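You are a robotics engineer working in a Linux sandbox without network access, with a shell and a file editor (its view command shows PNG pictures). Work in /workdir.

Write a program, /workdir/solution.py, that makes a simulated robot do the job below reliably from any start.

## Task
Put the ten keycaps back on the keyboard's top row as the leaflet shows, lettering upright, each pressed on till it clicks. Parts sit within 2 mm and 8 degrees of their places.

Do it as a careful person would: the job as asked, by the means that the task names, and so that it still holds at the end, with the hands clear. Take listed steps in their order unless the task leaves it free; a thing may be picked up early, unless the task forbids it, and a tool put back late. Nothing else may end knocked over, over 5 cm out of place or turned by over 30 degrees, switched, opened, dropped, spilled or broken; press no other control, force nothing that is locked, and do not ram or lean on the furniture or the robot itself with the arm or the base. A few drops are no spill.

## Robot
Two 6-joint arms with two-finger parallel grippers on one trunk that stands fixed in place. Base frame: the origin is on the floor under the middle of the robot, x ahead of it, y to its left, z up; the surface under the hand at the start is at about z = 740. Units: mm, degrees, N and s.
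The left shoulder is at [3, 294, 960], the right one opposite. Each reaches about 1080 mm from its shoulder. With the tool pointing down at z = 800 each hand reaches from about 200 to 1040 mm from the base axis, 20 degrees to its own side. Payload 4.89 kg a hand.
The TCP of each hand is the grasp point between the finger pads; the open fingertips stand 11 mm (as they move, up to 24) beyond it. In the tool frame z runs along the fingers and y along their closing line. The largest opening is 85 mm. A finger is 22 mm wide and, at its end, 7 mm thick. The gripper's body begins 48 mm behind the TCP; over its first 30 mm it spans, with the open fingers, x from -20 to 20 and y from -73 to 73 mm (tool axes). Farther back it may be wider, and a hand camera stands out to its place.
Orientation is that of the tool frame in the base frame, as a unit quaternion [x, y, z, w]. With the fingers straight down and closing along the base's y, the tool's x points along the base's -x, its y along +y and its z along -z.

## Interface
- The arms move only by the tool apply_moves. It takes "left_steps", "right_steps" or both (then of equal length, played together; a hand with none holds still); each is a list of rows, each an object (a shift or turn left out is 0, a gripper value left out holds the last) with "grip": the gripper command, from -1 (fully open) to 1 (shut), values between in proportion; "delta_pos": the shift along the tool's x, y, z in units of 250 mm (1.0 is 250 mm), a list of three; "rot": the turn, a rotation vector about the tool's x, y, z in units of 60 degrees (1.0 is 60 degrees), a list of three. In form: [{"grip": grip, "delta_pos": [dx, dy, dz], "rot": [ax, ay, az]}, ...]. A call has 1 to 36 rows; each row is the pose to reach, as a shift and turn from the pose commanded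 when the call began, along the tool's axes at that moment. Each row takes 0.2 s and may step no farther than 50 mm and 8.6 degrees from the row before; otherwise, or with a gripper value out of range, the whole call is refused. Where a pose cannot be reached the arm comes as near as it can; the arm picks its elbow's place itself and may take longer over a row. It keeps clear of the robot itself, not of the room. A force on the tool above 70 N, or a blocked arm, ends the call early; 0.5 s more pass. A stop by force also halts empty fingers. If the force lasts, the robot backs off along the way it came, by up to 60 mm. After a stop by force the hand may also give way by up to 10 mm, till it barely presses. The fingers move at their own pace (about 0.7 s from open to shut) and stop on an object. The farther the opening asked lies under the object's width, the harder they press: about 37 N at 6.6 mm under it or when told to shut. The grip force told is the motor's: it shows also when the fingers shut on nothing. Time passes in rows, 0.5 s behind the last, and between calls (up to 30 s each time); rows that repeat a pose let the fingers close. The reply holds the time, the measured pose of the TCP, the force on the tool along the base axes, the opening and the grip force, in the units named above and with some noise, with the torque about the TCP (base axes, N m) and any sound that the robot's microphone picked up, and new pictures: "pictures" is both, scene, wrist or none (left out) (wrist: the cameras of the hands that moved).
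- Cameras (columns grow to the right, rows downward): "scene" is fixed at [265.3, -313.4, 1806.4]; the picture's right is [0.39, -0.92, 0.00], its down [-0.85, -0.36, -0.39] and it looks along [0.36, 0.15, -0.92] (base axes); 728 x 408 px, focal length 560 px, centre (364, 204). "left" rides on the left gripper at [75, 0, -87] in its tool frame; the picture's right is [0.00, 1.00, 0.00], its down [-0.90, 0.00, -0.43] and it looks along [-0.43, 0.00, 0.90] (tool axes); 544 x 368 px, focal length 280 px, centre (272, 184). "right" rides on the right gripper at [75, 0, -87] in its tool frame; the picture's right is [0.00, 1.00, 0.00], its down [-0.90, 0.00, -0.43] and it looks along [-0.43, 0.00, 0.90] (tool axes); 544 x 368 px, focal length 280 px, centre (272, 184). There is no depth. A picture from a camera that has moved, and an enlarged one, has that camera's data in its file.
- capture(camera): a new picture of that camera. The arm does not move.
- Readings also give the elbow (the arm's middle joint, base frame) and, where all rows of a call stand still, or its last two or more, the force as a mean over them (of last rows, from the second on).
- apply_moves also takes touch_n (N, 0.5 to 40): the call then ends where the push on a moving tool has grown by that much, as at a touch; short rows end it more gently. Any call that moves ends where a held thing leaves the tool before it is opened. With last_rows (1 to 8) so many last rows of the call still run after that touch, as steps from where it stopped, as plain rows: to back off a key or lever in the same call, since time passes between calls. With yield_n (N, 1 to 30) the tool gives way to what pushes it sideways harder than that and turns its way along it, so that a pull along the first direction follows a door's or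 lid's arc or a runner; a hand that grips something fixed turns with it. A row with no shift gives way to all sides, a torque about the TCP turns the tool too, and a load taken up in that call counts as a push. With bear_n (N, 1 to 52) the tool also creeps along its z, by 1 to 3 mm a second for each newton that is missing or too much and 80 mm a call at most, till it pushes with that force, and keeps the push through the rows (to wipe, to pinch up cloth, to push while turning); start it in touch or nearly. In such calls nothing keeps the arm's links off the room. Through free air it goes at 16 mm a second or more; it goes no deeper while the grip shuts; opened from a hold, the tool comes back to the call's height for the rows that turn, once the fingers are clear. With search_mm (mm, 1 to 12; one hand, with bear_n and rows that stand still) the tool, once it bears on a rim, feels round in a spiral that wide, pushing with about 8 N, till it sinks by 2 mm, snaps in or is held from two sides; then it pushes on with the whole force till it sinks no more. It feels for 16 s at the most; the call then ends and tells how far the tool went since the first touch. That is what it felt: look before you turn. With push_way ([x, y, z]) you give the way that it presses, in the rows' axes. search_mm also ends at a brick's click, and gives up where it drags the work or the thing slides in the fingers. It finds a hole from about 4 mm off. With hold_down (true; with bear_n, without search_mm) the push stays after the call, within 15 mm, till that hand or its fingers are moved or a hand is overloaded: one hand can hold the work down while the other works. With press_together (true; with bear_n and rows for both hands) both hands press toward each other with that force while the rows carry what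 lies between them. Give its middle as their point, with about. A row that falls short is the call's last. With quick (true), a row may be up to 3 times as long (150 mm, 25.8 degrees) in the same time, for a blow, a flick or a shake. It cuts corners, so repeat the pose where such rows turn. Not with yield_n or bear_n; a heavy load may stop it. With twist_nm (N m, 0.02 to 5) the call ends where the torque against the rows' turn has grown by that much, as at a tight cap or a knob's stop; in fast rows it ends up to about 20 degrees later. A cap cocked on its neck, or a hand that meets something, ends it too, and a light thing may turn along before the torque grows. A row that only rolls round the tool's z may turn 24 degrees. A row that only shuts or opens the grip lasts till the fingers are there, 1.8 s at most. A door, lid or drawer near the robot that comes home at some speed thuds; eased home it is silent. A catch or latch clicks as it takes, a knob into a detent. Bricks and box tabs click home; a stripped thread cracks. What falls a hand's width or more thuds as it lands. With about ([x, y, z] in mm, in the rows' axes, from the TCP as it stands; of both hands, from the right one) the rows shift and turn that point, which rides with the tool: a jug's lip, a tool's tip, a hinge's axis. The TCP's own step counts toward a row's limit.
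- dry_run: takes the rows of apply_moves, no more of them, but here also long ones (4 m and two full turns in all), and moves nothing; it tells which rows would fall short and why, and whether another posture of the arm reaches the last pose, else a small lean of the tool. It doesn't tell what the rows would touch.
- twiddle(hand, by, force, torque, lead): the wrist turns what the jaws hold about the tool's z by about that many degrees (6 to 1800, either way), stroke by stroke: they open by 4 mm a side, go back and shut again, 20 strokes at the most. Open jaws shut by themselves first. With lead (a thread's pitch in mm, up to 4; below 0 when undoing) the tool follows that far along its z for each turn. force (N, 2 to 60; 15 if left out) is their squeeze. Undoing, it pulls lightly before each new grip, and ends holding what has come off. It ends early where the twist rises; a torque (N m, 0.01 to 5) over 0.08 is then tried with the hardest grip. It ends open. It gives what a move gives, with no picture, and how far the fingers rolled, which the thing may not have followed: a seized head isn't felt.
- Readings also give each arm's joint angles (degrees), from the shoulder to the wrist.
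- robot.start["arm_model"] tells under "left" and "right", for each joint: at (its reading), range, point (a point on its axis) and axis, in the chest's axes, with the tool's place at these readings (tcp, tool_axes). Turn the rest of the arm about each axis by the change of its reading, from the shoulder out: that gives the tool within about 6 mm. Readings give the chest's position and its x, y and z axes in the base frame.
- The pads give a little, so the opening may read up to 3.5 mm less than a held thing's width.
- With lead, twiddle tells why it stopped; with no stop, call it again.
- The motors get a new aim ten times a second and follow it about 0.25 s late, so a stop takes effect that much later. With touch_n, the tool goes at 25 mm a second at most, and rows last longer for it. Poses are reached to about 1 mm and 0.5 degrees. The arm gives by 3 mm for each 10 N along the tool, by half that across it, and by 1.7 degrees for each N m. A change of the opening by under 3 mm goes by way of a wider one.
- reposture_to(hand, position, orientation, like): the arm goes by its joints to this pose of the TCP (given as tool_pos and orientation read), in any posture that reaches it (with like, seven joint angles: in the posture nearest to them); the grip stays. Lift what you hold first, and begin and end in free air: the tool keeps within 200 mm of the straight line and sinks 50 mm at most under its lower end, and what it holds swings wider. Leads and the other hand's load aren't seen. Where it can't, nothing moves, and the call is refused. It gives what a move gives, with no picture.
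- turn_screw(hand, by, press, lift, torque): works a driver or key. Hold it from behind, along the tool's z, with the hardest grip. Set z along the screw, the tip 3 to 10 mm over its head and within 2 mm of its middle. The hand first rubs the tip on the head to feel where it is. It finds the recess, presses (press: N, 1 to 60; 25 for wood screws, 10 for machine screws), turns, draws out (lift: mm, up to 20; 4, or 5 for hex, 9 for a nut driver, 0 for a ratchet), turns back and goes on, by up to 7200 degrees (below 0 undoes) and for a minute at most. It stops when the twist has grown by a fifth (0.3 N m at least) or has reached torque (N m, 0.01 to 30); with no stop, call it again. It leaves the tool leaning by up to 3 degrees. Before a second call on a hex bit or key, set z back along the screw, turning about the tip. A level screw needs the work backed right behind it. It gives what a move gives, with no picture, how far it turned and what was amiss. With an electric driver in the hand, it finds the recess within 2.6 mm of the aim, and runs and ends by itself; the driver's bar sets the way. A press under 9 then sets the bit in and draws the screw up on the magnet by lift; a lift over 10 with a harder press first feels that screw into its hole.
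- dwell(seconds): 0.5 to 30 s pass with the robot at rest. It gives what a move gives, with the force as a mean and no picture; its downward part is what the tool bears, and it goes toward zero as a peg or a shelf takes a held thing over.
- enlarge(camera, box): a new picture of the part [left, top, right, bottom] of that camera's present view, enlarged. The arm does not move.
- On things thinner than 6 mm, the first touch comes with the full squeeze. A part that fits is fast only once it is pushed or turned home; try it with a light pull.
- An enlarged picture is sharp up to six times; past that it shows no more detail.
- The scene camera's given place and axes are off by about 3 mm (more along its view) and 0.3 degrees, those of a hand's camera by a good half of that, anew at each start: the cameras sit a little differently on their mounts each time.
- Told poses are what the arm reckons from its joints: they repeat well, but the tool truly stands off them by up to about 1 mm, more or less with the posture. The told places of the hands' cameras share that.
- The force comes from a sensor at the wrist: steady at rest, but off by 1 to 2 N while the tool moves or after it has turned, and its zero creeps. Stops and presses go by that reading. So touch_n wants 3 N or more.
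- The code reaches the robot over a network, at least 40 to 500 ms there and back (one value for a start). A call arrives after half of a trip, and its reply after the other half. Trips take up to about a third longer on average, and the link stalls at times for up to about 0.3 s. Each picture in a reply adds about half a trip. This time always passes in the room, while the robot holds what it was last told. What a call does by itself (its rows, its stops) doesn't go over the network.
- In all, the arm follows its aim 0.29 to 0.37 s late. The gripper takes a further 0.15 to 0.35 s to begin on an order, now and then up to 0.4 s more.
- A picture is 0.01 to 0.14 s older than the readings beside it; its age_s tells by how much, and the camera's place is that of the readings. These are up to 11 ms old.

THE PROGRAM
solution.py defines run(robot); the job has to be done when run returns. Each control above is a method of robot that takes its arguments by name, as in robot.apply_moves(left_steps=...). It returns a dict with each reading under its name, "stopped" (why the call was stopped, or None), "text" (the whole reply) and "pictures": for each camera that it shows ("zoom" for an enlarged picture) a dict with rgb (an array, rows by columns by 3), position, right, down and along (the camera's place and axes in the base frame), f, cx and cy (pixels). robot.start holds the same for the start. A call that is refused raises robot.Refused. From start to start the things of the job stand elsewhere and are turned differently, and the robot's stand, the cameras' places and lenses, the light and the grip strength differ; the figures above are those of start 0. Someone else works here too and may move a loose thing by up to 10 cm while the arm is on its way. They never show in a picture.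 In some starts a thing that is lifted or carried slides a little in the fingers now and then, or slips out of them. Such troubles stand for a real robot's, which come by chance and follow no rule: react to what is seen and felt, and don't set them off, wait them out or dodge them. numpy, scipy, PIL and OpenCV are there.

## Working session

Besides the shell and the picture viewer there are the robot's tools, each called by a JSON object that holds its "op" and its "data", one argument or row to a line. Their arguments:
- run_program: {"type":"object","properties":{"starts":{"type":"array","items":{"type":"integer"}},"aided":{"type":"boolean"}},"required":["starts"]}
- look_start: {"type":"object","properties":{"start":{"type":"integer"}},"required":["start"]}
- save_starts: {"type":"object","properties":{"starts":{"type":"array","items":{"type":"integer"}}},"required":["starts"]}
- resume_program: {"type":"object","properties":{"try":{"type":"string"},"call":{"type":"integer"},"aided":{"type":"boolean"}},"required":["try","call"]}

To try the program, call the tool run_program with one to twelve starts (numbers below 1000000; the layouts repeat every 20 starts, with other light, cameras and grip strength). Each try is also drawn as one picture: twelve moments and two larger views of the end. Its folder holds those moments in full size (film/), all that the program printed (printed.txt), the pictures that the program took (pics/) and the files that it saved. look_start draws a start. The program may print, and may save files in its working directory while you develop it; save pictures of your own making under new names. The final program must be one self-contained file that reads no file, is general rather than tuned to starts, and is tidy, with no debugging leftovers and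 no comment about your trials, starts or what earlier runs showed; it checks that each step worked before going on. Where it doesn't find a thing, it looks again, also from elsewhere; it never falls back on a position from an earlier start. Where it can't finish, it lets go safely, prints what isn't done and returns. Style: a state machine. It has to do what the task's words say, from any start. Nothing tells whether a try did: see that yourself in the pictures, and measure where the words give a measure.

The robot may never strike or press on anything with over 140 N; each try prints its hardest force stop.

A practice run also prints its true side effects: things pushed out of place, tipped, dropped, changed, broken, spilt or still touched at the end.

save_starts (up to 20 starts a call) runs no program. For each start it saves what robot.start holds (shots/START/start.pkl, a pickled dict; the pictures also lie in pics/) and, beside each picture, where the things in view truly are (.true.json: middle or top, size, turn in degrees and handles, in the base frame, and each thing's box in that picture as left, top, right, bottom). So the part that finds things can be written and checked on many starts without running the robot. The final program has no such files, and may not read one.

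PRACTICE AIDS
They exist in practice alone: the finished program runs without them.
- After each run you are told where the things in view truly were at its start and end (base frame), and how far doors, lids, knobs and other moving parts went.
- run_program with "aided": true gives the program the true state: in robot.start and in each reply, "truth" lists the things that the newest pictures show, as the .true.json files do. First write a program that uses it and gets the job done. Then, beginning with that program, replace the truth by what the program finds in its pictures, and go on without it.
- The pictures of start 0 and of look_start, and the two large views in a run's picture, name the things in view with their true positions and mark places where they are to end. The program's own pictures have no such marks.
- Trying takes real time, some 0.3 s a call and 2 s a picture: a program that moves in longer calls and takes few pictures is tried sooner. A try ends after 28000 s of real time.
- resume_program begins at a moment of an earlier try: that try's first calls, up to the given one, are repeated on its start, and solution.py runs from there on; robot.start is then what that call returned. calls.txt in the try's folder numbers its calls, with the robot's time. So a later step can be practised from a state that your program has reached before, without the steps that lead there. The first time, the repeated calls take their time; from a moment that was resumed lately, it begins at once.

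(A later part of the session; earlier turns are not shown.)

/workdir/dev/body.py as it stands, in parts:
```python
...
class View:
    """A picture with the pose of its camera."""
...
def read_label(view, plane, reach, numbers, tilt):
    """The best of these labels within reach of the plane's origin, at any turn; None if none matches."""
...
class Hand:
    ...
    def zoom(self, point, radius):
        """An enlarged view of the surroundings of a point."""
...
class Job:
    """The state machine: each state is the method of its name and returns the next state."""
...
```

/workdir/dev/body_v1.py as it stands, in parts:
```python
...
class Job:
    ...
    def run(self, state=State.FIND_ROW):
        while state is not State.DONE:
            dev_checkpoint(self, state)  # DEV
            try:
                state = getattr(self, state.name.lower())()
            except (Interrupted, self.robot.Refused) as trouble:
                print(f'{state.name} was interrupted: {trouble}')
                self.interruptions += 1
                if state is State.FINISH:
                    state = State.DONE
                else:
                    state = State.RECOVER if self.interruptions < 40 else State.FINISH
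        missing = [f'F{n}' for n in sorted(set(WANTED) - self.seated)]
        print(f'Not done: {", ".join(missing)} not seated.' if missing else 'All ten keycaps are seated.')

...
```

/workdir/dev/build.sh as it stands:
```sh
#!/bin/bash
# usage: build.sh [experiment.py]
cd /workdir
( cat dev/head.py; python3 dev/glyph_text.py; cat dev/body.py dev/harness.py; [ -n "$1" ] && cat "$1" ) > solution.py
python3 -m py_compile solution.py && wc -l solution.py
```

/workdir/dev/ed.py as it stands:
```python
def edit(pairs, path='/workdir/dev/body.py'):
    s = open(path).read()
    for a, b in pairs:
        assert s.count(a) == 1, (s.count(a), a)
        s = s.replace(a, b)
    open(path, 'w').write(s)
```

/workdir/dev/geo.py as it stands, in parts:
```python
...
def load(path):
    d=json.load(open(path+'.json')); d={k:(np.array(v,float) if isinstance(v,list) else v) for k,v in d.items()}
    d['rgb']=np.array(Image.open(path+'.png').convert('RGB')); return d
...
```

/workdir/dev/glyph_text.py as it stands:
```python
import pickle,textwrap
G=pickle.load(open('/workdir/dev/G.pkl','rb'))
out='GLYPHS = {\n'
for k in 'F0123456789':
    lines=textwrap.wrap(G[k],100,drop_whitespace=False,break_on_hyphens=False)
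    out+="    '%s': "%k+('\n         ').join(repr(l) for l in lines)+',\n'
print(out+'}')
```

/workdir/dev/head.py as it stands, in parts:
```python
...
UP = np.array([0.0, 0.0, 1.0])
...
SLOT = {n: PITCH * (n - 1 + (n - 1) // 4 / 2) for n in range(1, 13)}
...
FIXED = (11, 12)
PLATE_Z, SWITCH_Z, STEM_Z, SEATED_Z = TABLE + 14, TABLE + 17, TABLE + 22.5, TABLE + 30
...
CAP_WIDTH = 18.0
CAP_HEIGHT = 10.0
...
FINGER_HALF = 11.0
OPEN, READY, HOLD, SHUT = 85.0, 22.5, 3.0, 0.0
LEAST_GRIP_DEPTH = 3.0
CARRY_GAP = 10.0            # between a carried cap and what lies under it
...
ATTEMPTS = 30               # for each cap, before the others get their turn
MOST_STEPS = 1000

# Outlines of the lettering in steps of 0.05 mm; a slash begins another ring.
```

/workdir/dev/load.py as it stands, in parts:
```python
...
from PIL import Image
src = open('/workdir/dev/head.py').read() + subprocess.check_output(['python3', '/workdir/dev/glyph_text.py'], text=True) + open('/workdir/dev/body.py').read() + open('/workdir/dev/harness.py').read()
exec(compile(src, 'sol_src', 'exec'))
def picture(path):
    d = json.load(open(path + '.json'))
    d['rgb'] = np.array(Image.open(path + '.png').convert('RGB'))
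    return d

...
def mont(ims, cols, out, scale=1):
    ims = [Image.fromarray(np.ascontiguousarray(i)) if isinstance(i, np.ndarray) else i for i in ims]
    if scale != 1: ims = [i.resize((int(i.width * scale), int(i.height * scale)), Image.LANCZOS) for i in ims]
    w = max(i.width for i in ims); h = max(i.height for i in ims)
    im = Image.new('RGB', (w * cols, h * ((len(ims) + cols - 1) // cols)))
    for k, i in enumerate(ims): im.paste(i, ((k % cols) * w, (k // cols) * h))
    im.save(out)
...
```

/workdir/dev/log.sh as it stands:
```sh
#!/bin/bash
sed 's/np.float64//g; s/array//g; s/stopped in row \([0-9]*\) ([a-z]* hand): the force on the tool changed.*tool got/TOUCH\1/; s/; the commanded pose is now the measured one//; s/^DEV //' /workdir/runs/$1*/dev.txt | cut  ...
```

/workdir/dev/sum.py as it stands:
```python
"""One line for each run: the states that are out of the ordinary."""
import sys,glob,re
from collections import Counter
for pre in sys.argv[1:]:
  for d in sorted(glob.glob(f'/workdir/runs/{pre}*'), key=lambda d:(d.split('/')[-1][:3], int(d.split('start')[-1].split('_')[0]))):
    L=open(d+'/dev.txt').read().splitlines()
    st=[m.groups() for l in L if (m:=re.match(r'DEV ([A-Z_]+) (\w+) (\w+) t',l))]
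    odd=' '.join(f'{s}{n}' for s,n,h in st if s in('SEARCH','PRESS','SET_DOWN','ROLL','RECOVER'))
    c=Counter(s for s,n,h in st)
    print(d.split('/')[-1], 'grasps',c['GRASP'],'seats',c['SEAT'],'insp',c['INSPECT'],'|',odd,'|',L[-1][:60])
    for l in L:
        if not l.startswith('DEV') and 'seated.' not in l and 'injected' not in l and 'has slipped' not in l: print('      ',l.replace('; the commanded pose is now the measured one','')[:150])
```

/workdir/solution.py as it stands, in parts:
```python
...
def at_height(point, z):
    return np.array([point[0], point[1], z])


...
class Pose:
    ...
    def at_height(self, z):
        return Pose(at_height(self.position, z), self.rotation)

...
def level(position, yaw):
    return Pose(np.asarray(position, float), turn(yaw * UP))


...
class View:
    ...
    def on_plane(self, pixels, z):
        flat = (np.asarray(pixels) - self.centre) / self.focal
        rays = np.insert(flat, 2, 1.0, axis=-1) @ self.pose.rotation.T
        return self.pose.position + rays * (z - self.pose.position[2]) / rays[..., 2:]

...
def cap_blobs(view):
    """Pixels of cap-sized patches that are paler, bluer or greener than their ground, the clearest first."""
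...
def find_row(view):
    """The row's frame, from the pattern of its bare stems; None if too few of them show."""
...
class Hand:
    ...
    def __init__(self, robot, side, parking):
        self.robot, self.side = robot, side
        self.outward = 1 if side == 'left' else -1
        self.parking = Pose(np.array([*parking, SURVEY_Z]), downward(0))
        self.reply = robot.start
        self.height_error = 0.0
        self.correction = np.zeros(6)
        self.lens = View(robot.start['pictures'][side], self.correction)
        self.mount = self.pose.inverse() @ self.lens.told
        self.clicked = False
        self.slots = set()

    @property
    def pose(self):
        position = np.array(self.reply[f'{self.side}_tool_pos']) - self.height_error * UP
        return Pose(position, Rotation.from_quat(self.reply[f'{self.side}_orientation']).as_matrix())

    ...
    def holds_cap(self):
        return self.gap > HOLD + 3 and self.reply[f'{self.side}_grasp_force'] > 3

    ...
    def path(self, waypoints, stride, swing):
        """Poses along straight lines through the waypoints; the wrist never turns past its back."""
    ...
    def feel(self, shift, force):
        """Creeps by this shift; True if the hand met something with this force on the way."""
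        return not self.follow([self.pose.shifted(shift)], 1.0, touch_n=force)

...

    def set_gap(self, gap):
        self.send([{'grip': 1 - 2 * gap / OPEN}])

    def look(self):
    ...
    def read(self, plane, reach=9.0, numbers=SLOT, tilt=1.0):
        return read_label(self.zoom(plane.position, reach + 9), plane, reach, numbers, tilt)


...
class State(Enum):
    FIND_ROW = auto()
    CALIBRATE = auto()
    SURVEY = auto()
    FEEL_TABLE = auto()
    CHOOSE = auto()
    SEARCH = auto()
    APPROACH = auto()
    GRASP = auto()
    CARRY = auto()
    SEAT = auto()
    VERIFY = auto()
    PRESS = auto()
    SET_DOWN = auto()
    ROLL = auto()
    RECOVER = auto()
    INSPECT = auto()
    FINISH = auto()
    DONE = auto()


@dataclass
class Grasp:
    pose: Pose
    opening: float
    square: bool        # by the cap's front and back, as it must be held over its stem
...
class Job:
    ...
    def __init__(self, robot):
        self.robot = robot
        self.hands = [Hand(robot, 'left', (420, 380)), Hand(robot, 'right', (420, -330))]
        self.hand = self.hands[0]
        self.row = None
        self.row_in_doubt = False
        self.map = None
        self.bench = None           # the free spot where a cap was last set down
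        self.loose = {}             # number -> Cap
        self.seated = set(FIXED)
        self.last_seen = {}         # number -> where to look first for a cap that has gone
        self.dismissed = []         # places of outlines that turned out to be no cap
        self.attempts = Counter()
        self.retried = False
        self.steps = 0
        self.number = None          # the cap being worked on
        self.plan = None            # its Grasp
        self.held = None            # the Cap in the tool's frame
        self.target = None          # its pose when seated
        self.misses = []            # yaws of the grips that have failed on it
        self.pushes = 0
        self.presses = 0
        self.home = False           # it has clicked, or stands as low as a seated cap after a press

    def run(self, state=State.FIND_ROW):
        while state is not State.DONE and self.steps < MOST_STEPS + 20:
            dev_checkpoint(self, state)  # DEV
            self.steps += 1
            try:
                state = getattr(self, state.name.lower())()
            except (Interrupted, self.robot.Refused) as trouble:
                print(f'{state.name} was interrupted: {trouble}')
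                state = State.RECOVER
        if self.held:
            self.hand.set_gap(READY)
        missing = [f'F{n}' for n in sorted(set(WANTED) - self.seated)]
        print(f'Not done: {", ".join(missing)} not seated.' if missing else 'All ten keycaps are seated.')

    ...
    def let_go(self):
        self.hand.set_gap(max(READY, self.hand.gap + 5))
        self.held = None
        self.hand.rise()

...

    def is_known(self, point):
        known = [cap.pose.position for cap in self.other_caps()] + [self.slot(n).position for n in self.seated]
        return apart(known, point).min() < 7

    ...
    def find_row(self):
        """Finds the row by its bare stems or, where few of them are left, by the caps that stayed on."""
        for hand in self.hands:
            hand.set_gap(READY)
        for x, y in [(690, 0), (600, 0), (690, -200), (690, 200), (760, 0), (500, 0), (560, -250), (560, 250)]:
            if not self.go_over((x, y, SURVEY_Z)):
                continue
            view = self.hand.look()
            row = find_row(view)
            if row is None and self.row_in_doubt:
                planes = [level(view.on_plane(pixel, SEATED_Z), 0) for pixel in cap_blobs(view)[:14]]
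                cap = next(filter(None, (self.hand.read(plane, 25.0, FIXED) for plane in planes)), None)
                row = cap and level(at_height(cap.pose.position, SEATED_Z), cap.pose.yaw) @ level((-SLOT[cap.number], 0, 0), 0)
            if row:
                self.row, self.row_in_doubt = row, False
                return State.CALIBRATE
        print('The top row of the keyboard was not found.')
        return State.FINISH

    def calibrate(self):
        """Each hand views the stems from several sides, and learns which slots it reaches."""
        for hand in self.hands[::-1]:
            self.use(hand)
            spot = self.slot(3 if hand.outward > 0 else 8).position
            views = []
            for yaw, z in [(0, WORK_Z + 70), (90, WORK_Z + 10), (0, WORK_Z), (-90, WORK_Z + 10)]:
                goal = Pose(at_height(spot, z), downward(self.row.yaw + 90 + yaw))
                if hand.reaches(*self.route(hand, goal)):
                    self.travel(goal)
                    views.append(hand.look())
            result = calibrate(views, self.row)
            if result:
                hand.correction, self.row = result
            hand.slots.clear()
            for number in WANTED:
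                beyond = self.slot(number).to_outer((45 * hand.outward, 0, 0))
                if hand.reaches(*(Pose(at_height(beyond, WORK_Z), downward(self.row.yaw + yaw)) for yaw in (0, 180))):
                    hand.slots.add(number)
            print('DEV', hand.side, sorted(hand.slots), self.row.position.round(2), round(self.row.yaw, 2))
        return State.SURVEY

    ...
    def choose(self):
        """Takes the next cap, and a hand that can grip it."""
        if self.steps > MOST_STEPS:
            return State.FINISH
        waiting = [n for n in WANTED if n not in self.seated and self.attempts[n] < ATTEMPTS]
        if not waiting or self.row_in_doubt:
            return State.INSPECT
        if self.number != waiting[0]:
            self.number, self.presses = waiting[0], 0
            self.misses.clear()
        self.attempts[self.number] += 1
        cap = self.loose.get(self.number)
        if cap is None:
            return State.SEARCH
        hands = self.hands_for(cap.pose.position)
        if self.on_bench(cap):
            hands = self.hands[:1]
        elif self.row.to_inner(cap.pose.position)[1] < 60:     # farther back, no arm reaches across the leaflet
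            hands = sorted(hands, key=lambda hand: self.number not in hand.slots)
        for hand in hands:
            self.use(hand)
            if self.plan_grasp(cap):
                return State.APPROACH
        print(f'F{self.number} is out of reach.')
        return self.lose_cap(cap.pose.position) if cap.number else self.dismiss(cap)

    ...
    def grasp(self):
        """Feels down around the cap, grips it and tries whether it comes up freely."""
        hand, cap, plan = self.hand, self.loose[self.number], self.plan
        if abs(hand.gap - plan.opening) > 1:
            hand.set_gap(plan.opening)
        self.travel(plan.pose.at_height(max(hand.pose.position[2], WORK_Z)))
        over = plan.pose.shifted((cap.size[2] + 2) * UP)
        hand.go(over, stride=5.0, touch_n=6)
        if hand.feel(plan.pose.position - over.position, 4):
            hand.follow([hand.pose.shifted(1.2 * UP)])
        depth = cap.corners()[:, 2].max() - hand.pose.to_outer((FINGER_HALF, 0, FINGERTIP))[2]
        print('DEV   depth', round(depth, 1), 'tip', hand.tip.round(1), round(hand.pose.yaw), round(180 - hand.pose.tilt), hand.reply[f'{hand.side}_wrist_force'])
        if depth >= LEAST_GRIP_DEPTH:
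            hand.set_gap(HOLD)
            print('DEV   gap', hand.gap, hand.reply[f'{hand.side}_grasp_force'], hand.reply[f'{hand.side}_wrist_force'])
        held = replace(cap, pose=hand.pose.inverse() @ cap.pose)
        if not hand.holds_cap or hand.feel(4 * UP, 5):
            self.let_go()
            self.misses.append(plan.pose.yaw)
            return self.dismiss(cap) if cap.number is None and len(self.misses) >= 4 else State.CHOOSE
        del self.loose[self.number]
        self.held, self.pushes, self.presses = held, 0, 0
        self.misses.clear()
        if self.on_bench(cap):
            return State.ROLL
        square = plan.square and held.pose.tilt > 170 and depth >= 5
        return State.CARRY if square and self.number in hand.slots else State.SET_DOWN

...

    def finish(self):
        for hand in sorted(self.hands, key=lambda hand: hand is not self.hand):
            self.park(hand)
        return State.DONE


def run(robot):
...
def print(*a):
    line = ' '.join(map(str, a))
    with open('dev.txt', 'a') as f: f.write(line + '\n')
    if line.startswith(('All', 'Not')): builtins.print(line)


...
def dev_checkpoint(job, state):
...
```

View /workdir/runs/024_start113/map.png

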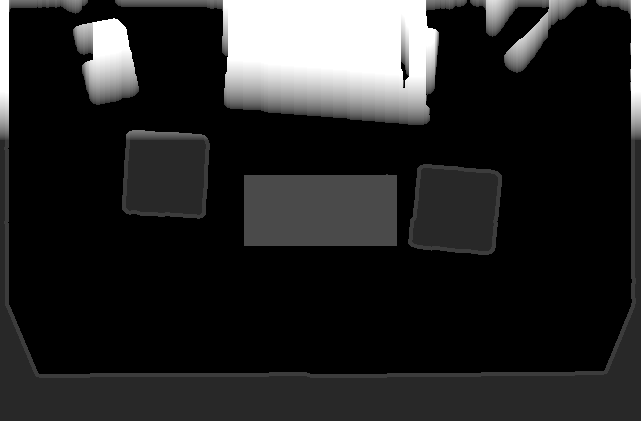

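```bash
cd /workdir && cat > /tmp/e2.py <<'EOF'
import sys; sys.path.insert(0,'/workdir/dev')
from ed import edit
edit([
("OPEN, READY, HOLD, SHUT = 85.0, 22.5, 3.0, 0.0\n", "OPEN, READY, SHUT = 85.0, 22.5, 0.0\nSQUEEZE = 7.5               # how far the fingers are told to close below a cap's width\n"),
("MOST_STEPS = 1000\n", ""),
], '/workdir/dev/head.py')
edit([
("        self.clicked = False\n        self.slots = set()\n", "        self.asked_gap = OPEN\n        self.clicked = False\n        self.slots = set()\n"),
("self.gap > HOLD + 3 and", "self.gap > self.asked_gap + 2.5 and"),
("""    def set_gap(self, gap):
""", """    def set_gap(self, gap):
        self.asked_gap = gap
"""),
("            hand.set_gap(HOLD)\n", "            hand.set_gap((CAP_WIDTH if cap.number else CAP_HEIGHT) - SQUEEZE)\n"),
("""    DONE = auto()

""", """    DONE = auto()


# Every loop of states leads through one of these.
MOST_VISITS = {State.FIND_ROW: 5, State.CHOOSE: 250, State.RECOVER: 30, State.FINISH: 3}

"""),
("        self.steps = 0\n", "        self.visits = Counter()\n"),
("""        while state is not State.DONE and self.steps < MOST_STEPS + 20:
            dev_checkpoint(self, state)  # DEV
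            self.steps += 1
            try:
""", """        while state is not State.DONE:
            dev_checkpoint(self, state)  # DEV
            self.visits[state] += 1
            if self.visits[state] > MOST_VISITS.get(state, np.inf):
                state = State.DONE if state is State.FINISH else State.FINISH
                continue
            try:
"""),
("""        if self.held:
            self.hand.set_gap(READY)
        missing""", """        missing"""),
("""        if self.steps > MOST_STEPS:
            return State.FINISH
""", ""),
("""    def finish(self):
""", """    def finish(self):
        \"\"\"Lays down what a hand still holds, and takes both hands away.\"\"\"
        if self.held:
            self.hand.feel(-60 * UP, 4)
            self.let_go()
"""),
("""            row = find_row(view)
            if row is None and self.row_in_doubt:
                planes = [level(view.on_plane(pixel, SEATED_Z), 0) for pixel in cap_blobs(view)[:14]]
                cap = next(filter(None, (self.hand.read(plane, 25.0, FIXED) for plane in planes)), None)
                row = cap and level(at_height(cap.pose.position, SEATED_Z), cap.pose.yaw) @ level((-SLOT[cap.number], 0, 0), 0)
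            if row:
""", """            row = find_row(view) or self.row_by_lettering(view)
            if row:
"""),
("""    def is_known(self, point):
""", """    def row_by_lettering(self, view):
        \"\"\"The row's frame from a cap that never came off; None if the view shows none.\"\"\"
        for pixel in cap_blobs(view)[:14]:
            cap = self.hand.read(level(view.on_plane(pixel, SEATED_Z), 0), 25.0, FIXED)
            if cap:
                slot = level(at_height(cap.pose.position, SEATED_Z), cap.pose.yaw)
                return slot @ level((-SLOT[cap.number], 0, 0), 0)
        return None

    def is_known(self, point):
"""),
("""                hand.correction, self.row = result
""", """                hand.correction, self.row = result
            elif self.visits[State.CALIBRATE] == 1:
                print(f'The {hand.side} camera sees the stems poorly.')
                return State.FIND_ROW
"""),
])
EOF
python3 /tmp/e2.py && dev/build.sh && grep -n "HOLD\|MOST_STEPS\|self.steps\b" solution.py; ls shots/0/pics; cat > /tmp/leaf.py <<'EOF'
import sys; sys.path.insert(0,'/workdir/dev')
from load import *
ims=[]
for s in range(20):
    best=None
    for r in glob.glob(f'/workdir/runs/02[34]_start{100+s}'):
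        pass
    p=f'/workdir/shots/{s}/pics/000_scene'
    im=np.array(Image.open(p+'.png').convert('RGB'))
    t=json.load(open(p+'.true.json'))
    t=t if isinstance(t,list) else t.get('things',t)
    b=[x for x in t if x['name']=='leaflet']
    if b:
        l,tp,r,bt=[int(v) for v in b[0]['box']]
        c=Image.fromarray(im[max(tp,0):bt,max(l,0):r]); c.thumbnail((320,240)); k=min(320/c.width,240/c.height); c=c.resize((int(c.width*k),int(c.height*k)),Image.LANCZOS); ims.append(c)
    else: ims.append(Image.fromarray(im).resize((320,180)))
mont(ims,5,'/workdir/v/a.png')
EOF
python3 /tmp/leaf.py
```

```text
1258 solution.py
000_left.json
000_left.png
000_left.true.json
000_right.json
000_right.png
000_right.true.json
000_scene.json
000_scene.png
000_scene.true.json
```

View /workdir/v/a.png

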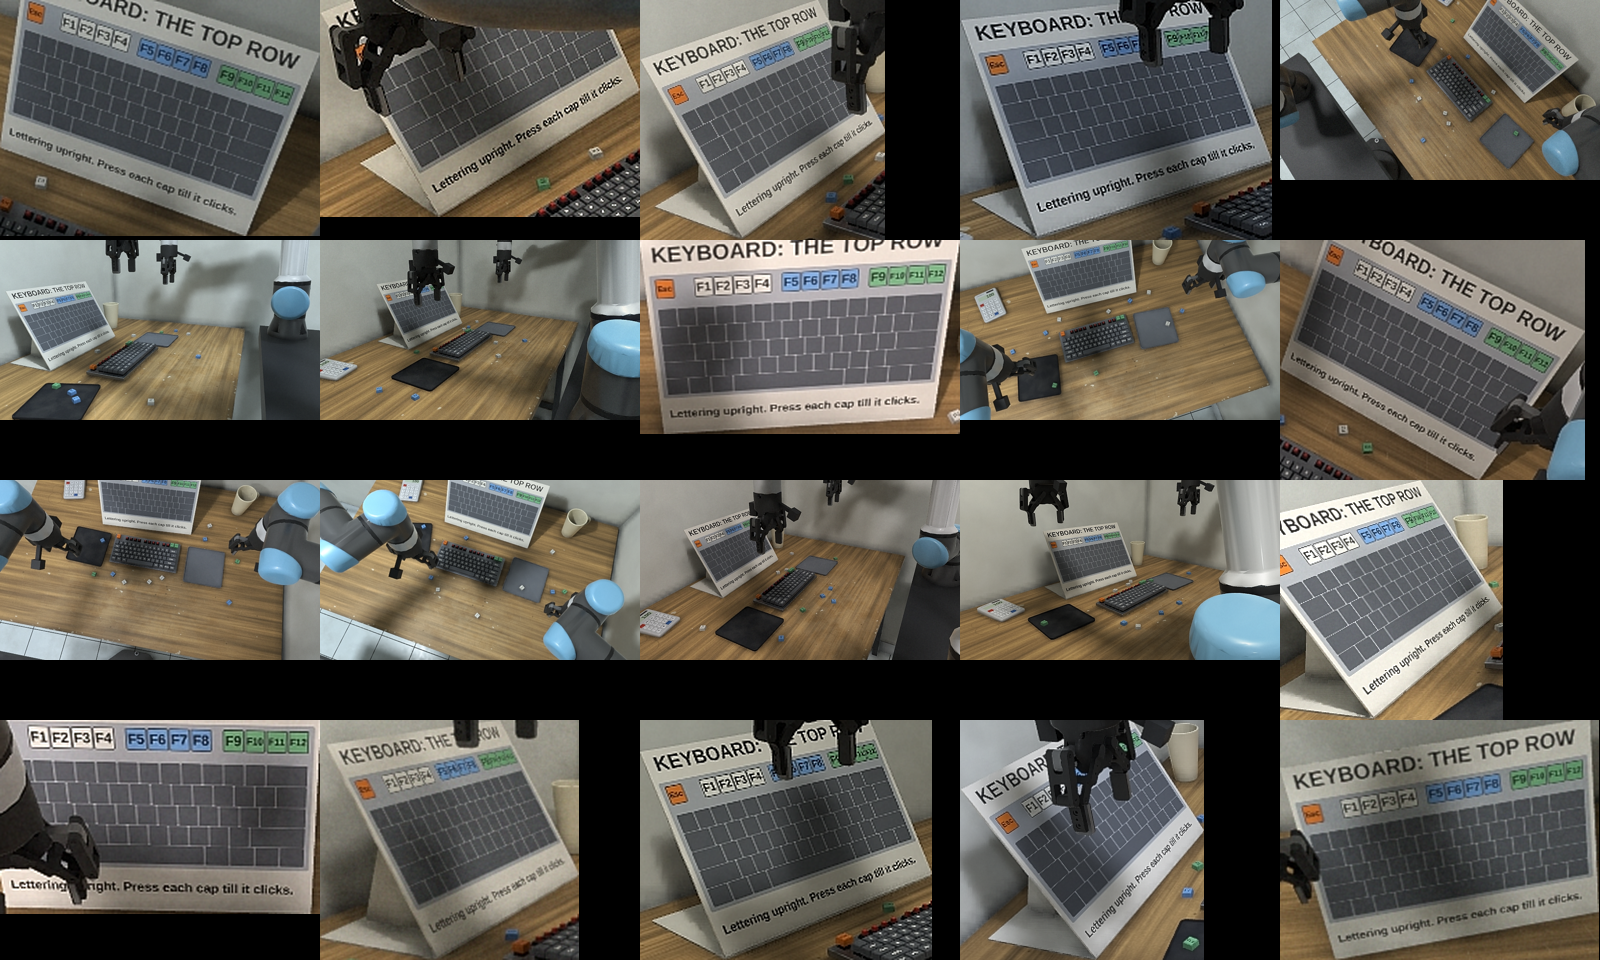

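```bash
cd /workdir && cat > /tmp/cross.py <<'EOF'
import sys; sys.path.insert(0,'/workdir/dev')
from load import *
import load
from collections import defaultdict
load.GOOD_MATCH=0.5
worst=defaultdict(float); own=[]
rng=np.random.default_rng(0)
files=sorted(glob.glob('/workdir/runs/02[34]*/pics/*zoom.json'))
files=[files[i] for i in rng.choice(len(files),260,replace=False)]
for f in files:
    v=View(picture(f[:-5]),np.zeros(6))
    mid=np.array(v.rgb.shape[1::-1])/2
    best=None
    for z in (750,770,785):
        pl=level(v.on_plane(mid,z),0)
        c=read_label(v,pl,6.0,SLOT,3.0)
        if c and (best is None or c.match>best.match): best=c
        if best and best.match>0.985: break
    if not best or best.match<0.98: continue
    own.append(best.match)
    for n in SLOT:
        if n==best.number: continue
        c=read_label(v,level(best.pose.position,0),3.0,[n],12.0)
        if c: worst[(best.number,n)]=max(worst[(best.number,n)],c.match)
print(len(own),np.min(own))
print([(k,round(m,3)) for k,m in sorted(worst.items(),key=lambda kv:-kv[1])[:16]])
EOF
time timeout 560 python3 /tmp/cross.py
```

```text
225 0.988615929602429
[((8, 3), 0.94), ((3, 8), 0.937), ((6, 5), 0.932), ((5, 6), 0.93), ((6, 8), 0.919), ((8, 6), 0.916), ((11, 1), 0.909), ((8, 5), 0.881), ((5, 8), 0.879), ((8, 9), 0.878), ((9, 8), 0.876), ((6, 3), 0.872), ((3, 2), 0.871), ((3, 5), 0.868), ((2, 3), 0.868), ((5, 3), 0.867)]
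real	5m55.409s
user	5m54.242s
sys	0m0.149s
```

```bash
cd /workdir && cat > dev/shift.py <<'EOF'

_choose = Job.choose
_done = set()
def choose_shifted(job):
    k = len(job.seated) - 2
    if k in (1, 7, 10) and k not in _done:
        _done.add(k)
        job.row = job.row @ level({1: (12, -9, 0), 7: (-25, 14, 0), 10: (30, -20, 0)}[k], 3)
        print('INJECT row shifted', k)
    return _choose(job)
Job.choose = choose_shifted
EOF
dev/build.sh dev/shift.py
```

```text
1269 solution.py
```

{"op": "run_program", "data": {
  "starts": [9,10],
  "aided": true
}}

```text
start 9: the program ran to its end; ended at 1144 s after 725 calls; force stops 0; side effects: none; picture: runs/025_start9/film.png
truly, at the start (base frame, mm): function one keycap middle [591.0, 396.0, 745.0], turned 40.0 degrees; function two keycap middle [719.0, -8.0, 745.0], turned 35.0 degrees; function three keycap middle [418.0, -138.0, 745.0], turned 62.0 degrees; function four keycap middle [697.0, -259.0, 745.0], turned 55.0 degrees; function five keycap middle [408.0, -289.0, 745.0], turned 14.0 degrees; function six keycap middle [677.0, 102.0, 745.0], turned -148.0 degrees; function seven keycap middle [577.0, 305.0, 749.0], turned 9.0 degrees; function eight keycap middle [430.0, 42.0, 745.0], turned -41.0 degrees; function nine keycap middle [711.0, -63.0, 745.0], turned 124.0 degrees; function ten keycap middle [400.0, -13.0, 745.0], turned 16.0 degrees; black keycap tray middle [565.0, 257.0, 744.0], turned -90.0 degrees; grey keycap tray middle [565.0, -287.0, 744.0], turned -90.0 degrees; latte mug middle [890.0, -425.0, 807.0], turned -60.0 degrees; calculator middle [870.0, 405.0, 750.0], turned -78.0 degrees; leaflet middle [861.0, -56.0, 873.0], turned -92.0 degrees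; metal keyboard middle [580.0, -15.0, 755.0], turned -90.0 degrees
truly, at the end (base frame, mm): function one keycap middle [632.0, 80.0, 765.0], turned -90.0 degrees; function two keycap middle [632.0, 61.0, 765.0], turned -90.0 degrees; function three keycap middle [632.0, 42.0, 765.0], turned -90.0 degrees; function four keycap middle [632.0, 23.0, 765.0], turned -90.0 degrees; function five keycap middle [632.0, -5.0, 765.0], turned -90.0 degrees; function six keycap middle [632.0, -24.0, 765.0], turned -90.0 degrees; function seven keycap middle [632.0, -44.0, 765.0], turned -90.0 degrees; function eight keycap middle [632.0, -63.0, 765.0], turned -90.0 degrees; function nine keycap middle [632.0, -91.0, 765.0], turned -90.0 degrees; function ten keycap middle [632.0, -110.0, 765.0], turned -90.0 degrees; grey keycap tray middle [565.0, -287.0, 744.0], turned -90.0 degrees; black keycap tray middle [565.0, 257.0, 744.0], turned -90.0 degrees; metal keyboard middle [579.0, -15.0, 755.0], turned -90.0 degrees
solution.py:381: RuntimeWarning: Mean of empty slice.
  print('DEV calibration', fit.x.round(2), agreeing, [len(s) for s in seen], np.abs(fit.fun[:-9]).mean().round(2))
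  ret = ret.dtype.type(ret / rcount)
All ten keycaps are seated.

start 10: the program ran to its end; ended at 1012 s after 719 calls; force stops 0; side effects: none; picture: runs/025_start10/film.png
truly, at the start (base frame, mm): function one keycap middle [531.0, 49.0, 745.0], turned 48.0 degrees; function two keycap middle [580.0, -110.0, 745.0], turned 146.0 degrees; function three keycap middle [552.0, -58.0, 745.0], turned 62.0 degrees; function four keycap middle [873.0, -287.0, 745.0], turned -148.0 degrees; function five keycap middle [800.0, -274.0, 745.0], turned 18.0 degrees; function six keycap middle [558.0, 107.0, 745.0], turned -117.0 degrees; function seven keycap middle [706.0, 192.0, 749.0], turned -50.0 degrees; function eight keycap middle [526.0, -411.0, 745.0], turned -39.0 degrees; function nine keycap middle [717.0, -431.0, 745.0], turned -18.0 degrees; function ten keycap middle [542.0, 190.0, 745.0], turned 84.0 degrees; grey keycap tray middle [665.0, -287.0, 744.0], turned -90.0 degrees; black keycap tray middle [669.0, 248.0, 744.0], turned -93.0 degrees; metal keyboard middle [680.0, -15.0, 755.0], turned -90.0 degrees; latte mug middle [990.0, -425.0, 807.0], turned -60.0 degrees
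truly, at the end (base frame, mm): function one keycap middle [732.0, 80.0, 765.0], turned -90.0 degrees; function two keycap middle [732.0, 61.0, 765.0], turned -91.0 degrees; function three keycap middle [732.0, 42.0, 765.0], turned -91.0 degrees; function four keycap middle [732.0, 23.0, 765.0], turned -90.0 degrees; function five keycap middle [732.0, -5.0, 765.0], turned -90.0 degrees; function six keycap middle [732.0, -24.0, 765.0], turned -90.0 degrees; function seven keycap middle [732.0, -43.0, 765.0], turned -90.0 degrees; function eight keycap middle [732.0, -63.0, 765.0], turned -90.0 degrees; function nine keycap middle [732.0, -91.0, 765.0], turned -90.0 degrees; function ten keycap middle [732.0, -110.0, 765.0], turned -90.0 degrees; grey keycap tray middle [665.0, -287.0, 744.0], turned -90.0 degrees; black keycap tray middle [669.0, 248.0, 744.0], turned -93.0 degrees
solution.py:381: RuntimeWarning: Mean of empty slice.
  print('DEV calibration', fit.x.round(2), agreeing, [len(s) for s in seen], np.abs(fit.fun[:-9]).mean().round(2))
  ret = ret.dtype.type(ret / rcount)
All ten keycaps are seated.
```

```bash
cd /workdir && python3 dev/sum.py 025; dev/log.sh 025_start9 | grep -E "INJECT|^(FIND_ROW|CALIBRATE|SURVEY|INSPECT|FEEL)|calibration|^left \[|^right \[|neighbour|drift|^table"; dev/build.sh dev/inject.py
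```

```text
025_start9 grasps 13 seats 10 insp 4 | SET_DOWN9 RECOVER5 SEARCH5 SET_DOWN3 | All ten keycaps are seated.
       INJECT row shifted 1
       CARRY was interrupted: stopped in row 17 (right hand): the held thing left the tool
       INJECT row shifted 7
       INJECT row shifted 10
025_start10 grasps 13 seats 10 insp 4 | SET_DOWN9 SET_DOWN3 RECOVER2 SEARCH2 | All ten keycaps are seated.
       INJECT row shifted 1
       INJECT row shifted 7
       CARRY was interrupted: stopped in row 21 (right hand): the held thing left the tool
       INJECT row shifted 10
FIND_ROW None left t 0.0 call 0
CALIBRATE None left t None call 6
calibration [-1.76  0.98  2.94  0.34 -0.01  0.01  0.8  -1.16 -0.  ] 28 [10, 3, 10, 5] 0.16
right [1, 2, 3, 4, 5, 6, 7, 8, 9, 10] [633.55  79.81 770.  ] -89.96
calibration [-1.53 -1.11 -0.85 -0.06  0.07  0.04  0.49 -0.17 -0.1 ] 27 [10, 5, 9, 3] 0.17
left [1, 2, 3, 4, 5, 6, 7, 8, 9, 10] [633.38  79.32 770.  ] -90.06
SURVEY None left t None call 52
FEEL_TABLE None right t None call 87
table -0.10000000000002274
table -0.09951600483998391
  neighbour 12 [-0.32  0.41  0.43  0.09  0.18  0.18]
INJECT row shifted 1
INSPECT 9 right t 218.7 call 137
FIND_ROW 9 right t None call 148
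CALIBRATE 9 left t None call 154
calibration [-2.04 -0.14  3.03 -0.03  0.08  0.06  0.11 -0.19  0.15] 25 [9, 2, 9, 5] 0.16
right [1, 2, 3, 4, 5, 6, 7, 8, 9, 10] [633.52  79.64 770.  ] -89.99
calibration [-1.14 -0.44 -0.73  0.16 -0.    0.01  0.32 -0.19 -0.17] 26 [9, 5, 9, 3] 0.2
left [1, 2, 3, 4, 5, 6, 7, 8, 9, 10] [633.33  79.31 770.  ] -90.16
SURVEY 9 left t None call 200
FEEL_TABLE None right t None call 225
table -0.10000000000002274
table -0.00043559525681757805
  neighbour 11 [-0.33  0.92  0.69  0.23 -0.28  0.13]
  neighbour 10 [ 0.25 -0.03  0.3  -0.13  0.31 -0.32]
  neighbour 9 [ 0.9   0.01  0.09  0.01 -0.08 -0.27]
  neighbour 7 [-0.31  0.14 -0.24 -0.09  0.49 -0.13]
  neighbour 7 [ 0.39  0.07 -0.01  0.21 -0.5  -0.12]
  neighbour 6 [ 0.52  0.21 -0.09  0.3  -0.47  0.13]
INJECT row shifted 7
INSPECT 3 right t 688.1 call 403
FIND_ROW 3 right t None call 420
CALIBRATE 3 right t None call 449
calibration [-0.16 -0.46  2.83 -0.01  0.3   0.1  -2.83 -1.32  0.15] 6 [3, 0, 3, 0] 0.11
right [1, 2, 3, 4, 5, 6, 7, 8, 9, 10] [634.24  79.88 770.  ] -90.26
calibration [-1.3  -1.03  0.29  0.02 -0.    0.01  0.63 -1.47  0.41] 10 [3, 1, 3, 3] 0.13
left [1, 2, 3, 4, 5, 6, 7, 8, 9, 10] [634.24  79.88 770.  ] -90.26
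SURVEY 3 left t None call 495
FEEL_TABLE None right t None call 519
table 0.20004839990326673
table 0.10033879699926729
  neighbour 4 [ 0.6  -1.33  0.25 -0.07  0.26  0.29]
  neighbour 4 [ 1.33 -0.93 -0.44  0.23 -0.38  0.29]
  neighbour 3 [ 1.87 -1.19 -0.26 -0.04 -0.03  0.1 ]
INJECT row shifted 10
INSPECT 1 left t None call 593
FIND_ROW 1 right t None call 612
CALIBRATE 1 left t None call 626
calibration [0. 0. 0. 0. 0. 0. 0. 0. 0.] 0 [0, 0, 0, 0] nan
right [1, 2, 3, 4, 5, 6, 7, 8, 9, 10] [631.75  78.96 770.  ] -90.01
calibration [0. 0. 0. 0. 0. 0. 0. 0. 0.] 0 [0, 0, 0, 0] nan
left [1, 2, 3, 4, 5, 6, 7, 8, 9, 10] [631.75  78.96 770.  ] -90.01
SURVEY 1 left t None call 672
FEEL_TABLE None right t None call 696
table 0.00014519932244638767
table -0.10029039719279353
INSPECT None left t 1122.4 call 705
  drift [1.16 0.72 0.18]
1335 solution.py
```

{"op": "run_program", "data": {
  "starts": [2,6,8,12,15,18],
  "aided": true
}}

```text
start 2: the program ran to its end; ended at 3342 s after 1996 calls; force stops 0; side effects: none; picture: runs/026_start2/film.png
truly, at the start (base frame, mm): function one keycap middle [482.0, -35.0, 745.0], turned 171.0 degrees; function two keycap middle [778.0, -436.0, 745.0], turned 84.0 degrees; function three keycap middle [538.0, -379.0, 749.0], turned 55.0 degrees; function four keycap middle [738.0, -203.0, 745.0], turned 99.0 degrees; function five keycap middle [835.0, -356.0, 745.0], turned 67.0 degrees; function six keycap middle [409.0, -40.0, 745.0], turned -177.0 degrees; function seven keycap middle [737.0, -40.0, 745.0], turned -62.0 degrees; function eight keycap middle [730.0, -328.0, 745.0], turned -53.0 degrees; function nine keycap middle [745.0, -103.0, 745.0], turned 34.0 degrees; function ten keycap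 middle [849.0, 192.0, 745.0], turned 157.0 degrees; black keycap tray middle [615.0, 157.0, 744.0], turned -90.0 degrees; grey keycap tray middle [584.0, -393.0, 744.0], turned -99.0 degrees; metal keyboard middle [630.0, -115.0, 755.0], turned -90.0 degrees; leaflet middle [886.0, -95.0, 873.0], turned -91.0 degrees
truly, at the end (base frame, mm): function one keycap middle [682.0, -20.0, 765.0], turned -90.0 degrees; function two keycap middle [682.0, -39.0, 765.0], turned -90.0 degrees; function three keycap middle [682.0, -58.0, 765.0], turned -90.0 degrees; function four keycap middle [682.0, -77.0, 765.0], turned -90.0 degrees; function five keycap middle [682.0, -106.0, 765.0], turned -90.0 degrees; function six keycap middle [682.0, -125.0, 765.0], turned -90.0 degrees; function seven keycap middle [682.0, -144.0, 765.0], turned -90.0 degrees; function eight keycap middle [682.0, -163.0, 765.0], turned -90.0 degrees; function nine keycap middle [682.0, -191.0, 765.0], turned -90.0 degrees; function ten keycap middle [671.0, -218.0, 767.0], turned -147.0 degrees; grey keycap tray middle [584.0, -393.0, 744.0], turned -99.0 degrees; metal keyboard middle [629.0, -115.0, 755.0], turned -90.0 degrees; black keycap tray middle [615.0, 157.0, 744.0], turned -90.0 degrees
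Not done: F10 not seated.

start 6: the program ran to its end; ended at 1338 s after 816 calls; force stops 0; side effects: none; picture: runs/026_start6/film.png
truly, at the start (base frame, mm): function one keycap middle [452.0, 63.0, 745.0], turned -27.0 degrees; function two keycap middle [742.0, -149.0, 745.0], turned -38.0 degrees; function three keycap middle [746.0, -298.0, 745.0], turned 127.0 degrees; function four keycap middle [518.0, -59.0, 745.0], turned -174.0 degrees; function five keycap middle [411.0, -147.0, 745.0], turned 145.0 degrees; function six keycap middle [550.0, 437.0, 745.0], turned 79.0 degrees; function seven keycap middle [672.0, 461.0, 745.0], turned -129.0 degrees; function eight keycap middle [739.0, -192.0, 745.0], turned 27.0 degrees; function nine keycap middle [698.0, -145.0, 745.0], turned -21.0 degrees; function ten keycap middle [764.0, 191.0, 745.0], turned -174.0 degrees; black keycap tray middle [615.0, 307.0, 744.0], turned -90.0 degrees; grey keycap tray middle [601.0, -238.0, 744.0], turned -89.0 degrees; metal keyboard middle [630.0, 35.0, 755.0], turned -90.0 degrees; latte mug middle [940.0, -375.0, 807.0], turned -60.0 degrees; calculator middle [920.0, 455.0, 750.0], turned -78.0 degrees
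truly, at the end (base frame, mm): function one keycap middle [681.0, 130.0, 765.0], turned -90.0 degrees; function two keycap middle [681.0, 111.0, 765.0], turned -90.0 degrees; function three keycap middle [681.0, 92.0, 765.0], turned -90.0 degrees; function four keycap middle [681.0, 73.0, 765.0], turned -90.0 degrees; function five keycap middle [681.0, 45.0, 765.0], turned -90.0 degrees; function six keycap middle [681.0, 26.0, 765.0], turned -90.0 degrees; function seven keycap middle [681.0, 7.0, 765.0], turned -90.0 degrees; function eight keycap middle [681.0, -13.0, 765.0], turned -90.0 degrees; function nine keycap middle [681.0, -41.0, 765.0], turned -90.0 degrees; function ten keycap middle [681.0, -60.0, 765.0], turned -90.0 degrees; grey keycap tray middle [601.0, -238.0, 744.0], turned -89.0 degrees; black keycap tray middle [615.0, 307.0, 744.0], turned -90.0 degrees
All ten keycaps are seated.

start 8: the program ran to its end; ended at 2980 s after 2058 calls; force stops 0; side effects: none; picture: runs/026_start8/film.png
truly, at the start (base frame, mm): function one keycap middle [862.0, 172.0, 745.0], turned -107.0 degrees; function two keycap middle [875.0, -256.0, 745.0], turned 65.0 degrees; function three keycap middle [835.0, -50.0, 745.0], turned 35.0 degrees; function four keycap middle [702.0, -283.0, 749.0], turned 144.0 degrees; function five keycap middle [742.0, -369.0, 745.0], turned 134.0 degrees; function six keycap middle [774.0, 392.0, 745.0], turned 102.0 degrees; function seven keycap middle [817.0, 242.0, 745.0], turned 20.0 degrees; function eight keycap middle [859.0, -159.0, 745.0], turned -54.0 degrees; function nine keycap middle [583.0, 76.0, 745.0], turned -75.0 degrees; function ten keycap middle [583.0, 248.0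, 749.0], turned -120.0 degrees; grey keycap tray middle [701.0, -226.0, 744.0], turned -95.0 degrees; black keycap tray middle [635.0, 306.0, 744.0], turned -97.0 degrees; latte mug middle [1040.0, -375.0, 807.0], turned -60.0 degrees; metal keyboard middle [730.0, 35.0, 755.0], turned -90.0 degrees
truly, at the end (base frame, mm): 
Not done: F8 not seated.

start 12: the program ran to its end; ended at 2499 s after 2204 calls; force stops 0; side effects: none; picture: runs/026_start12/film.png
truly, at the start (base frame, mm): function one keycap middle [752.0, 241.0, 745.0], turned 120.0 degrees; function two keycap middle [747.0, -221.0, 745.0], turned 138.0 degrees; function three keycap middle [724.0, -265.0, 745.0], turned -91.0 degrees; function four keycap middle [804.0, -453.0, 745.0], turned 72.0 degrees; function five keycap middle [468.0, -203.0, 745.0], turned -169.0 degrees; function six keycap middle [492.0, 158.0, 745.0], turned -59.0 degrees; function seven keycap middle [420.0, -118.0, 745.0], turned 116.0 degrees; function eight keycap middle [474.0, -132.0, 745.0], turned 55.0 degrees; function nine keycap middle [560.0, -506.0, 745.0], turned 58.0 degrees; function ten keycap middle [502.0, -10.0, 745.0], turned -20.0 degrees; black keycap tray middle [615.0, 157.0, 744.0], turned -90.0 degrees; grey keycap tray middle [615.0, -387.0, 744.0], turned -90.0 degrees; metal keyboard middle [630.0, -115.0, 755.0], turned -90.0 degrees; latte mug middle [940.0, -525.0, 807.0], turned -60.0 degrees
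truly, at the end (base frame, mm): function one keycap middle [683.0, -20.0, 765.0], turned -90.0 degrees; function two keycap middle [683.0, -39.0, 765.0], turned -90.0 degrees; function three keycap middle [683.0, -58.0, 765.0], turned -90.0 degrees; function four keycap middle [683.0, -77.0, 765.0], turned -90.0 degrees; function five keycap middle [683.0, -105.0, 765.0], turned -90.0 degrees; function ten keycap middle [683.0, -210.0, 765.0], turned -90.0 degrees; grey keycap tray middle [615.0, -387.0, 744.0], turned -90.0 degrees; metal keyboard middle [630.0, -115.0, 755.0], turned -90.0 degrees; black keycap tray middle [615.0, 157.0, 744.0], turned -90.0 degrees
All ten keycaps are seated.

start 15: the program ran to its end; ended at 1225 s after 775 calls; force stops 0; side effects: none; picture: runs/026_start15/film.png
truly, at the start (base frame, mm): function one keycap middle [713.0, 157.0, 745.0], turned -27.0 degrees; function two keycap middle [382.0, -219.0, 745.0], turned -87.0 degrees; function three keycap middle [707.0, -164.0, 745.0], turned -79.0 degrees; function four keycap middle [687.0, -63.0, 745.0], turned -96.0 degrees; function five keycap middle [672.0, -487.0, 745.0], turned 42.0 degrees; function six keycap middle [514.0, 275.0, 749.0], turned 126.0 degrees; function seven keycap middle [438.0, -52.0, 745.0], turned -22.0 degrees; function eight keycap middle [423.0, -94.0, 745.0], turned -12.0 degrees; function nine keycap middle [710.0, -104.0, 745.0], turned -97.0 degrees; function ten keycap middle [703.0, 60.0, 745.0], turned -149.0 degrees; grey keycap tray middle [565.0, -337.0, 744.0], turned -90.0 degrees; metal keyboard middle [580.0, -65.0, 755.0], turned -90.0 degrees; black keycap tray middle [509.0, 207.0, 744.0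], turned -76.0 degrees; leaflet middle [847.0, -10.0, 873.0], turned -93.0 degrees; latte mug middle [890.0, -475.0, 807.0], turned -60.0 degrees
truly, at the end (base frame, mm): function one keycap middle [633.0, 30.0, 765.0], turned -90.0 degrees; function two keycap middle [633.0, 11.0, 765.0], turned -90.0 degrees; function three keycap middle [633.0, -8.0, 765.0], turned -90.0 degrees; function four keycap middle [633.0, -27.0, 765.0], turned -90.0 degrees; function five keycap middle [633.0, -56.0, 765.0], turned -90.0 degrees; function six keycap middle [633.0, -75.0, 765.0], turned -91.0 degrees; function seven keycap middle [633.0, -94.0, 765.0], turned -90.0 degrees; function eight keycap middle [632.0, -113.0, 765.0], turned -90.0 degrees; function nine keycap middle [632.0, -141.0, 765.0], turned -90.0 degrees; function ten keycap middle [632.0, -160.0, 765.0], turned -90.0 degrees; grey keycap tray middle [565.0, -337.0, 744.0], turned -90.0 degrees; black keycap tray middle [509.0, 207.0, 744.0], turned -76.0 degrees; metal keyboard middle [580.0, -65.0, 755.0], turned -90.0 degrees
All ten keycaps are seated.

start 18: the program ran to its end; ended at 2436 s after 1939 calls; force stops 0; side effects: none; picture: runs/026_start18/film.png
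truly, at the start (base frame, mm): function one keycap middle [448.0, 216.0, 745.0], turned 109.0 degrees; function two keycap middle [414.0, -154.0, 745.0], turned 93.0 degrees; function three keycap middle [528.0, -322.0, 749.0], turned 145.0 degrees; function four keycap middle [699.0, -179.0, 745.0], turned 43.0 degrees; function five keycap middle [761.0, -238.0, 745.0], turned -22.0 degrees; function six keycap middle [757.0, 319.0, 745.0], turned -1.0 degrees; function seven keycap middle [688.0, 45.0, 745.0], turned -171.0 degrees; function eight keycap middle [537.0, -493.0, 745.0], turned 138.0 degrees; function nine keycap middle [701.0, -45.0, 745.0], turned 151.0 degrees; function ten keycap middle [632.0, 179.0, 749.0], turned -17.0 degrees; grey keycap tray middle [565.0, -330.0, 744.0], turned -91.0 degrees; black keycap tray middle [578.0, 199.0, 744.0], turned -85.0 degrees; latte mug middle [890.0, -475.0, 807.0], turned -60.0 degrees; calculator middle [870.0, 355.0, 750.0], turned -78.0 degrees; leaflet middle [846.0, 20.0, 873.0], turned -93.0 degrees; metal keyboard middle [580.0, -65.0, 755.0], turned -90.0 degrees
truly, at the end (base frame, mm): function one keycap middle [448.0, 216.0, 745.0], turned 109.0 degrees; function two keycap middle [414.0, -155.0, 745.0], turned 94.0 degrees; function three keycap middle [528.0, -322.0, 749.0], turned 145.0 degrees; function four keycap middle [699.0, -179.0, 745.0], turned 43.0 degrees; function five keycap middle [430.0, -73.0, 749.0], turned 0.0 degrees; function six keycap middle [423.0, -90.0, 749.0], turned -135.0 degrees; function seven keycap middle [632.0, -94.0, 765.0], turned -90.0 degrees; function eight keycap middle [632.0, -113.0, 765.0], turned -90.0 degrees; function nine keycap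 middle [632.0, -142.0, 765.0], turned -90.0 degrees; function ten keycap middle [632.0, -161.0, 765.0], turned -90.0 degrees; grey keycap tray middle [565.0, -330.0, 744.0], turned -91.0 degrees; black keycap tray middle [578.0, 199.0, 744.0], turned -85.0 degrees; metal keyboard middle [579.0, -65.0, 755.0], turned -90.0 degrees
Not done: F1, F2, F3, F4, F5, F6 not seated.
```

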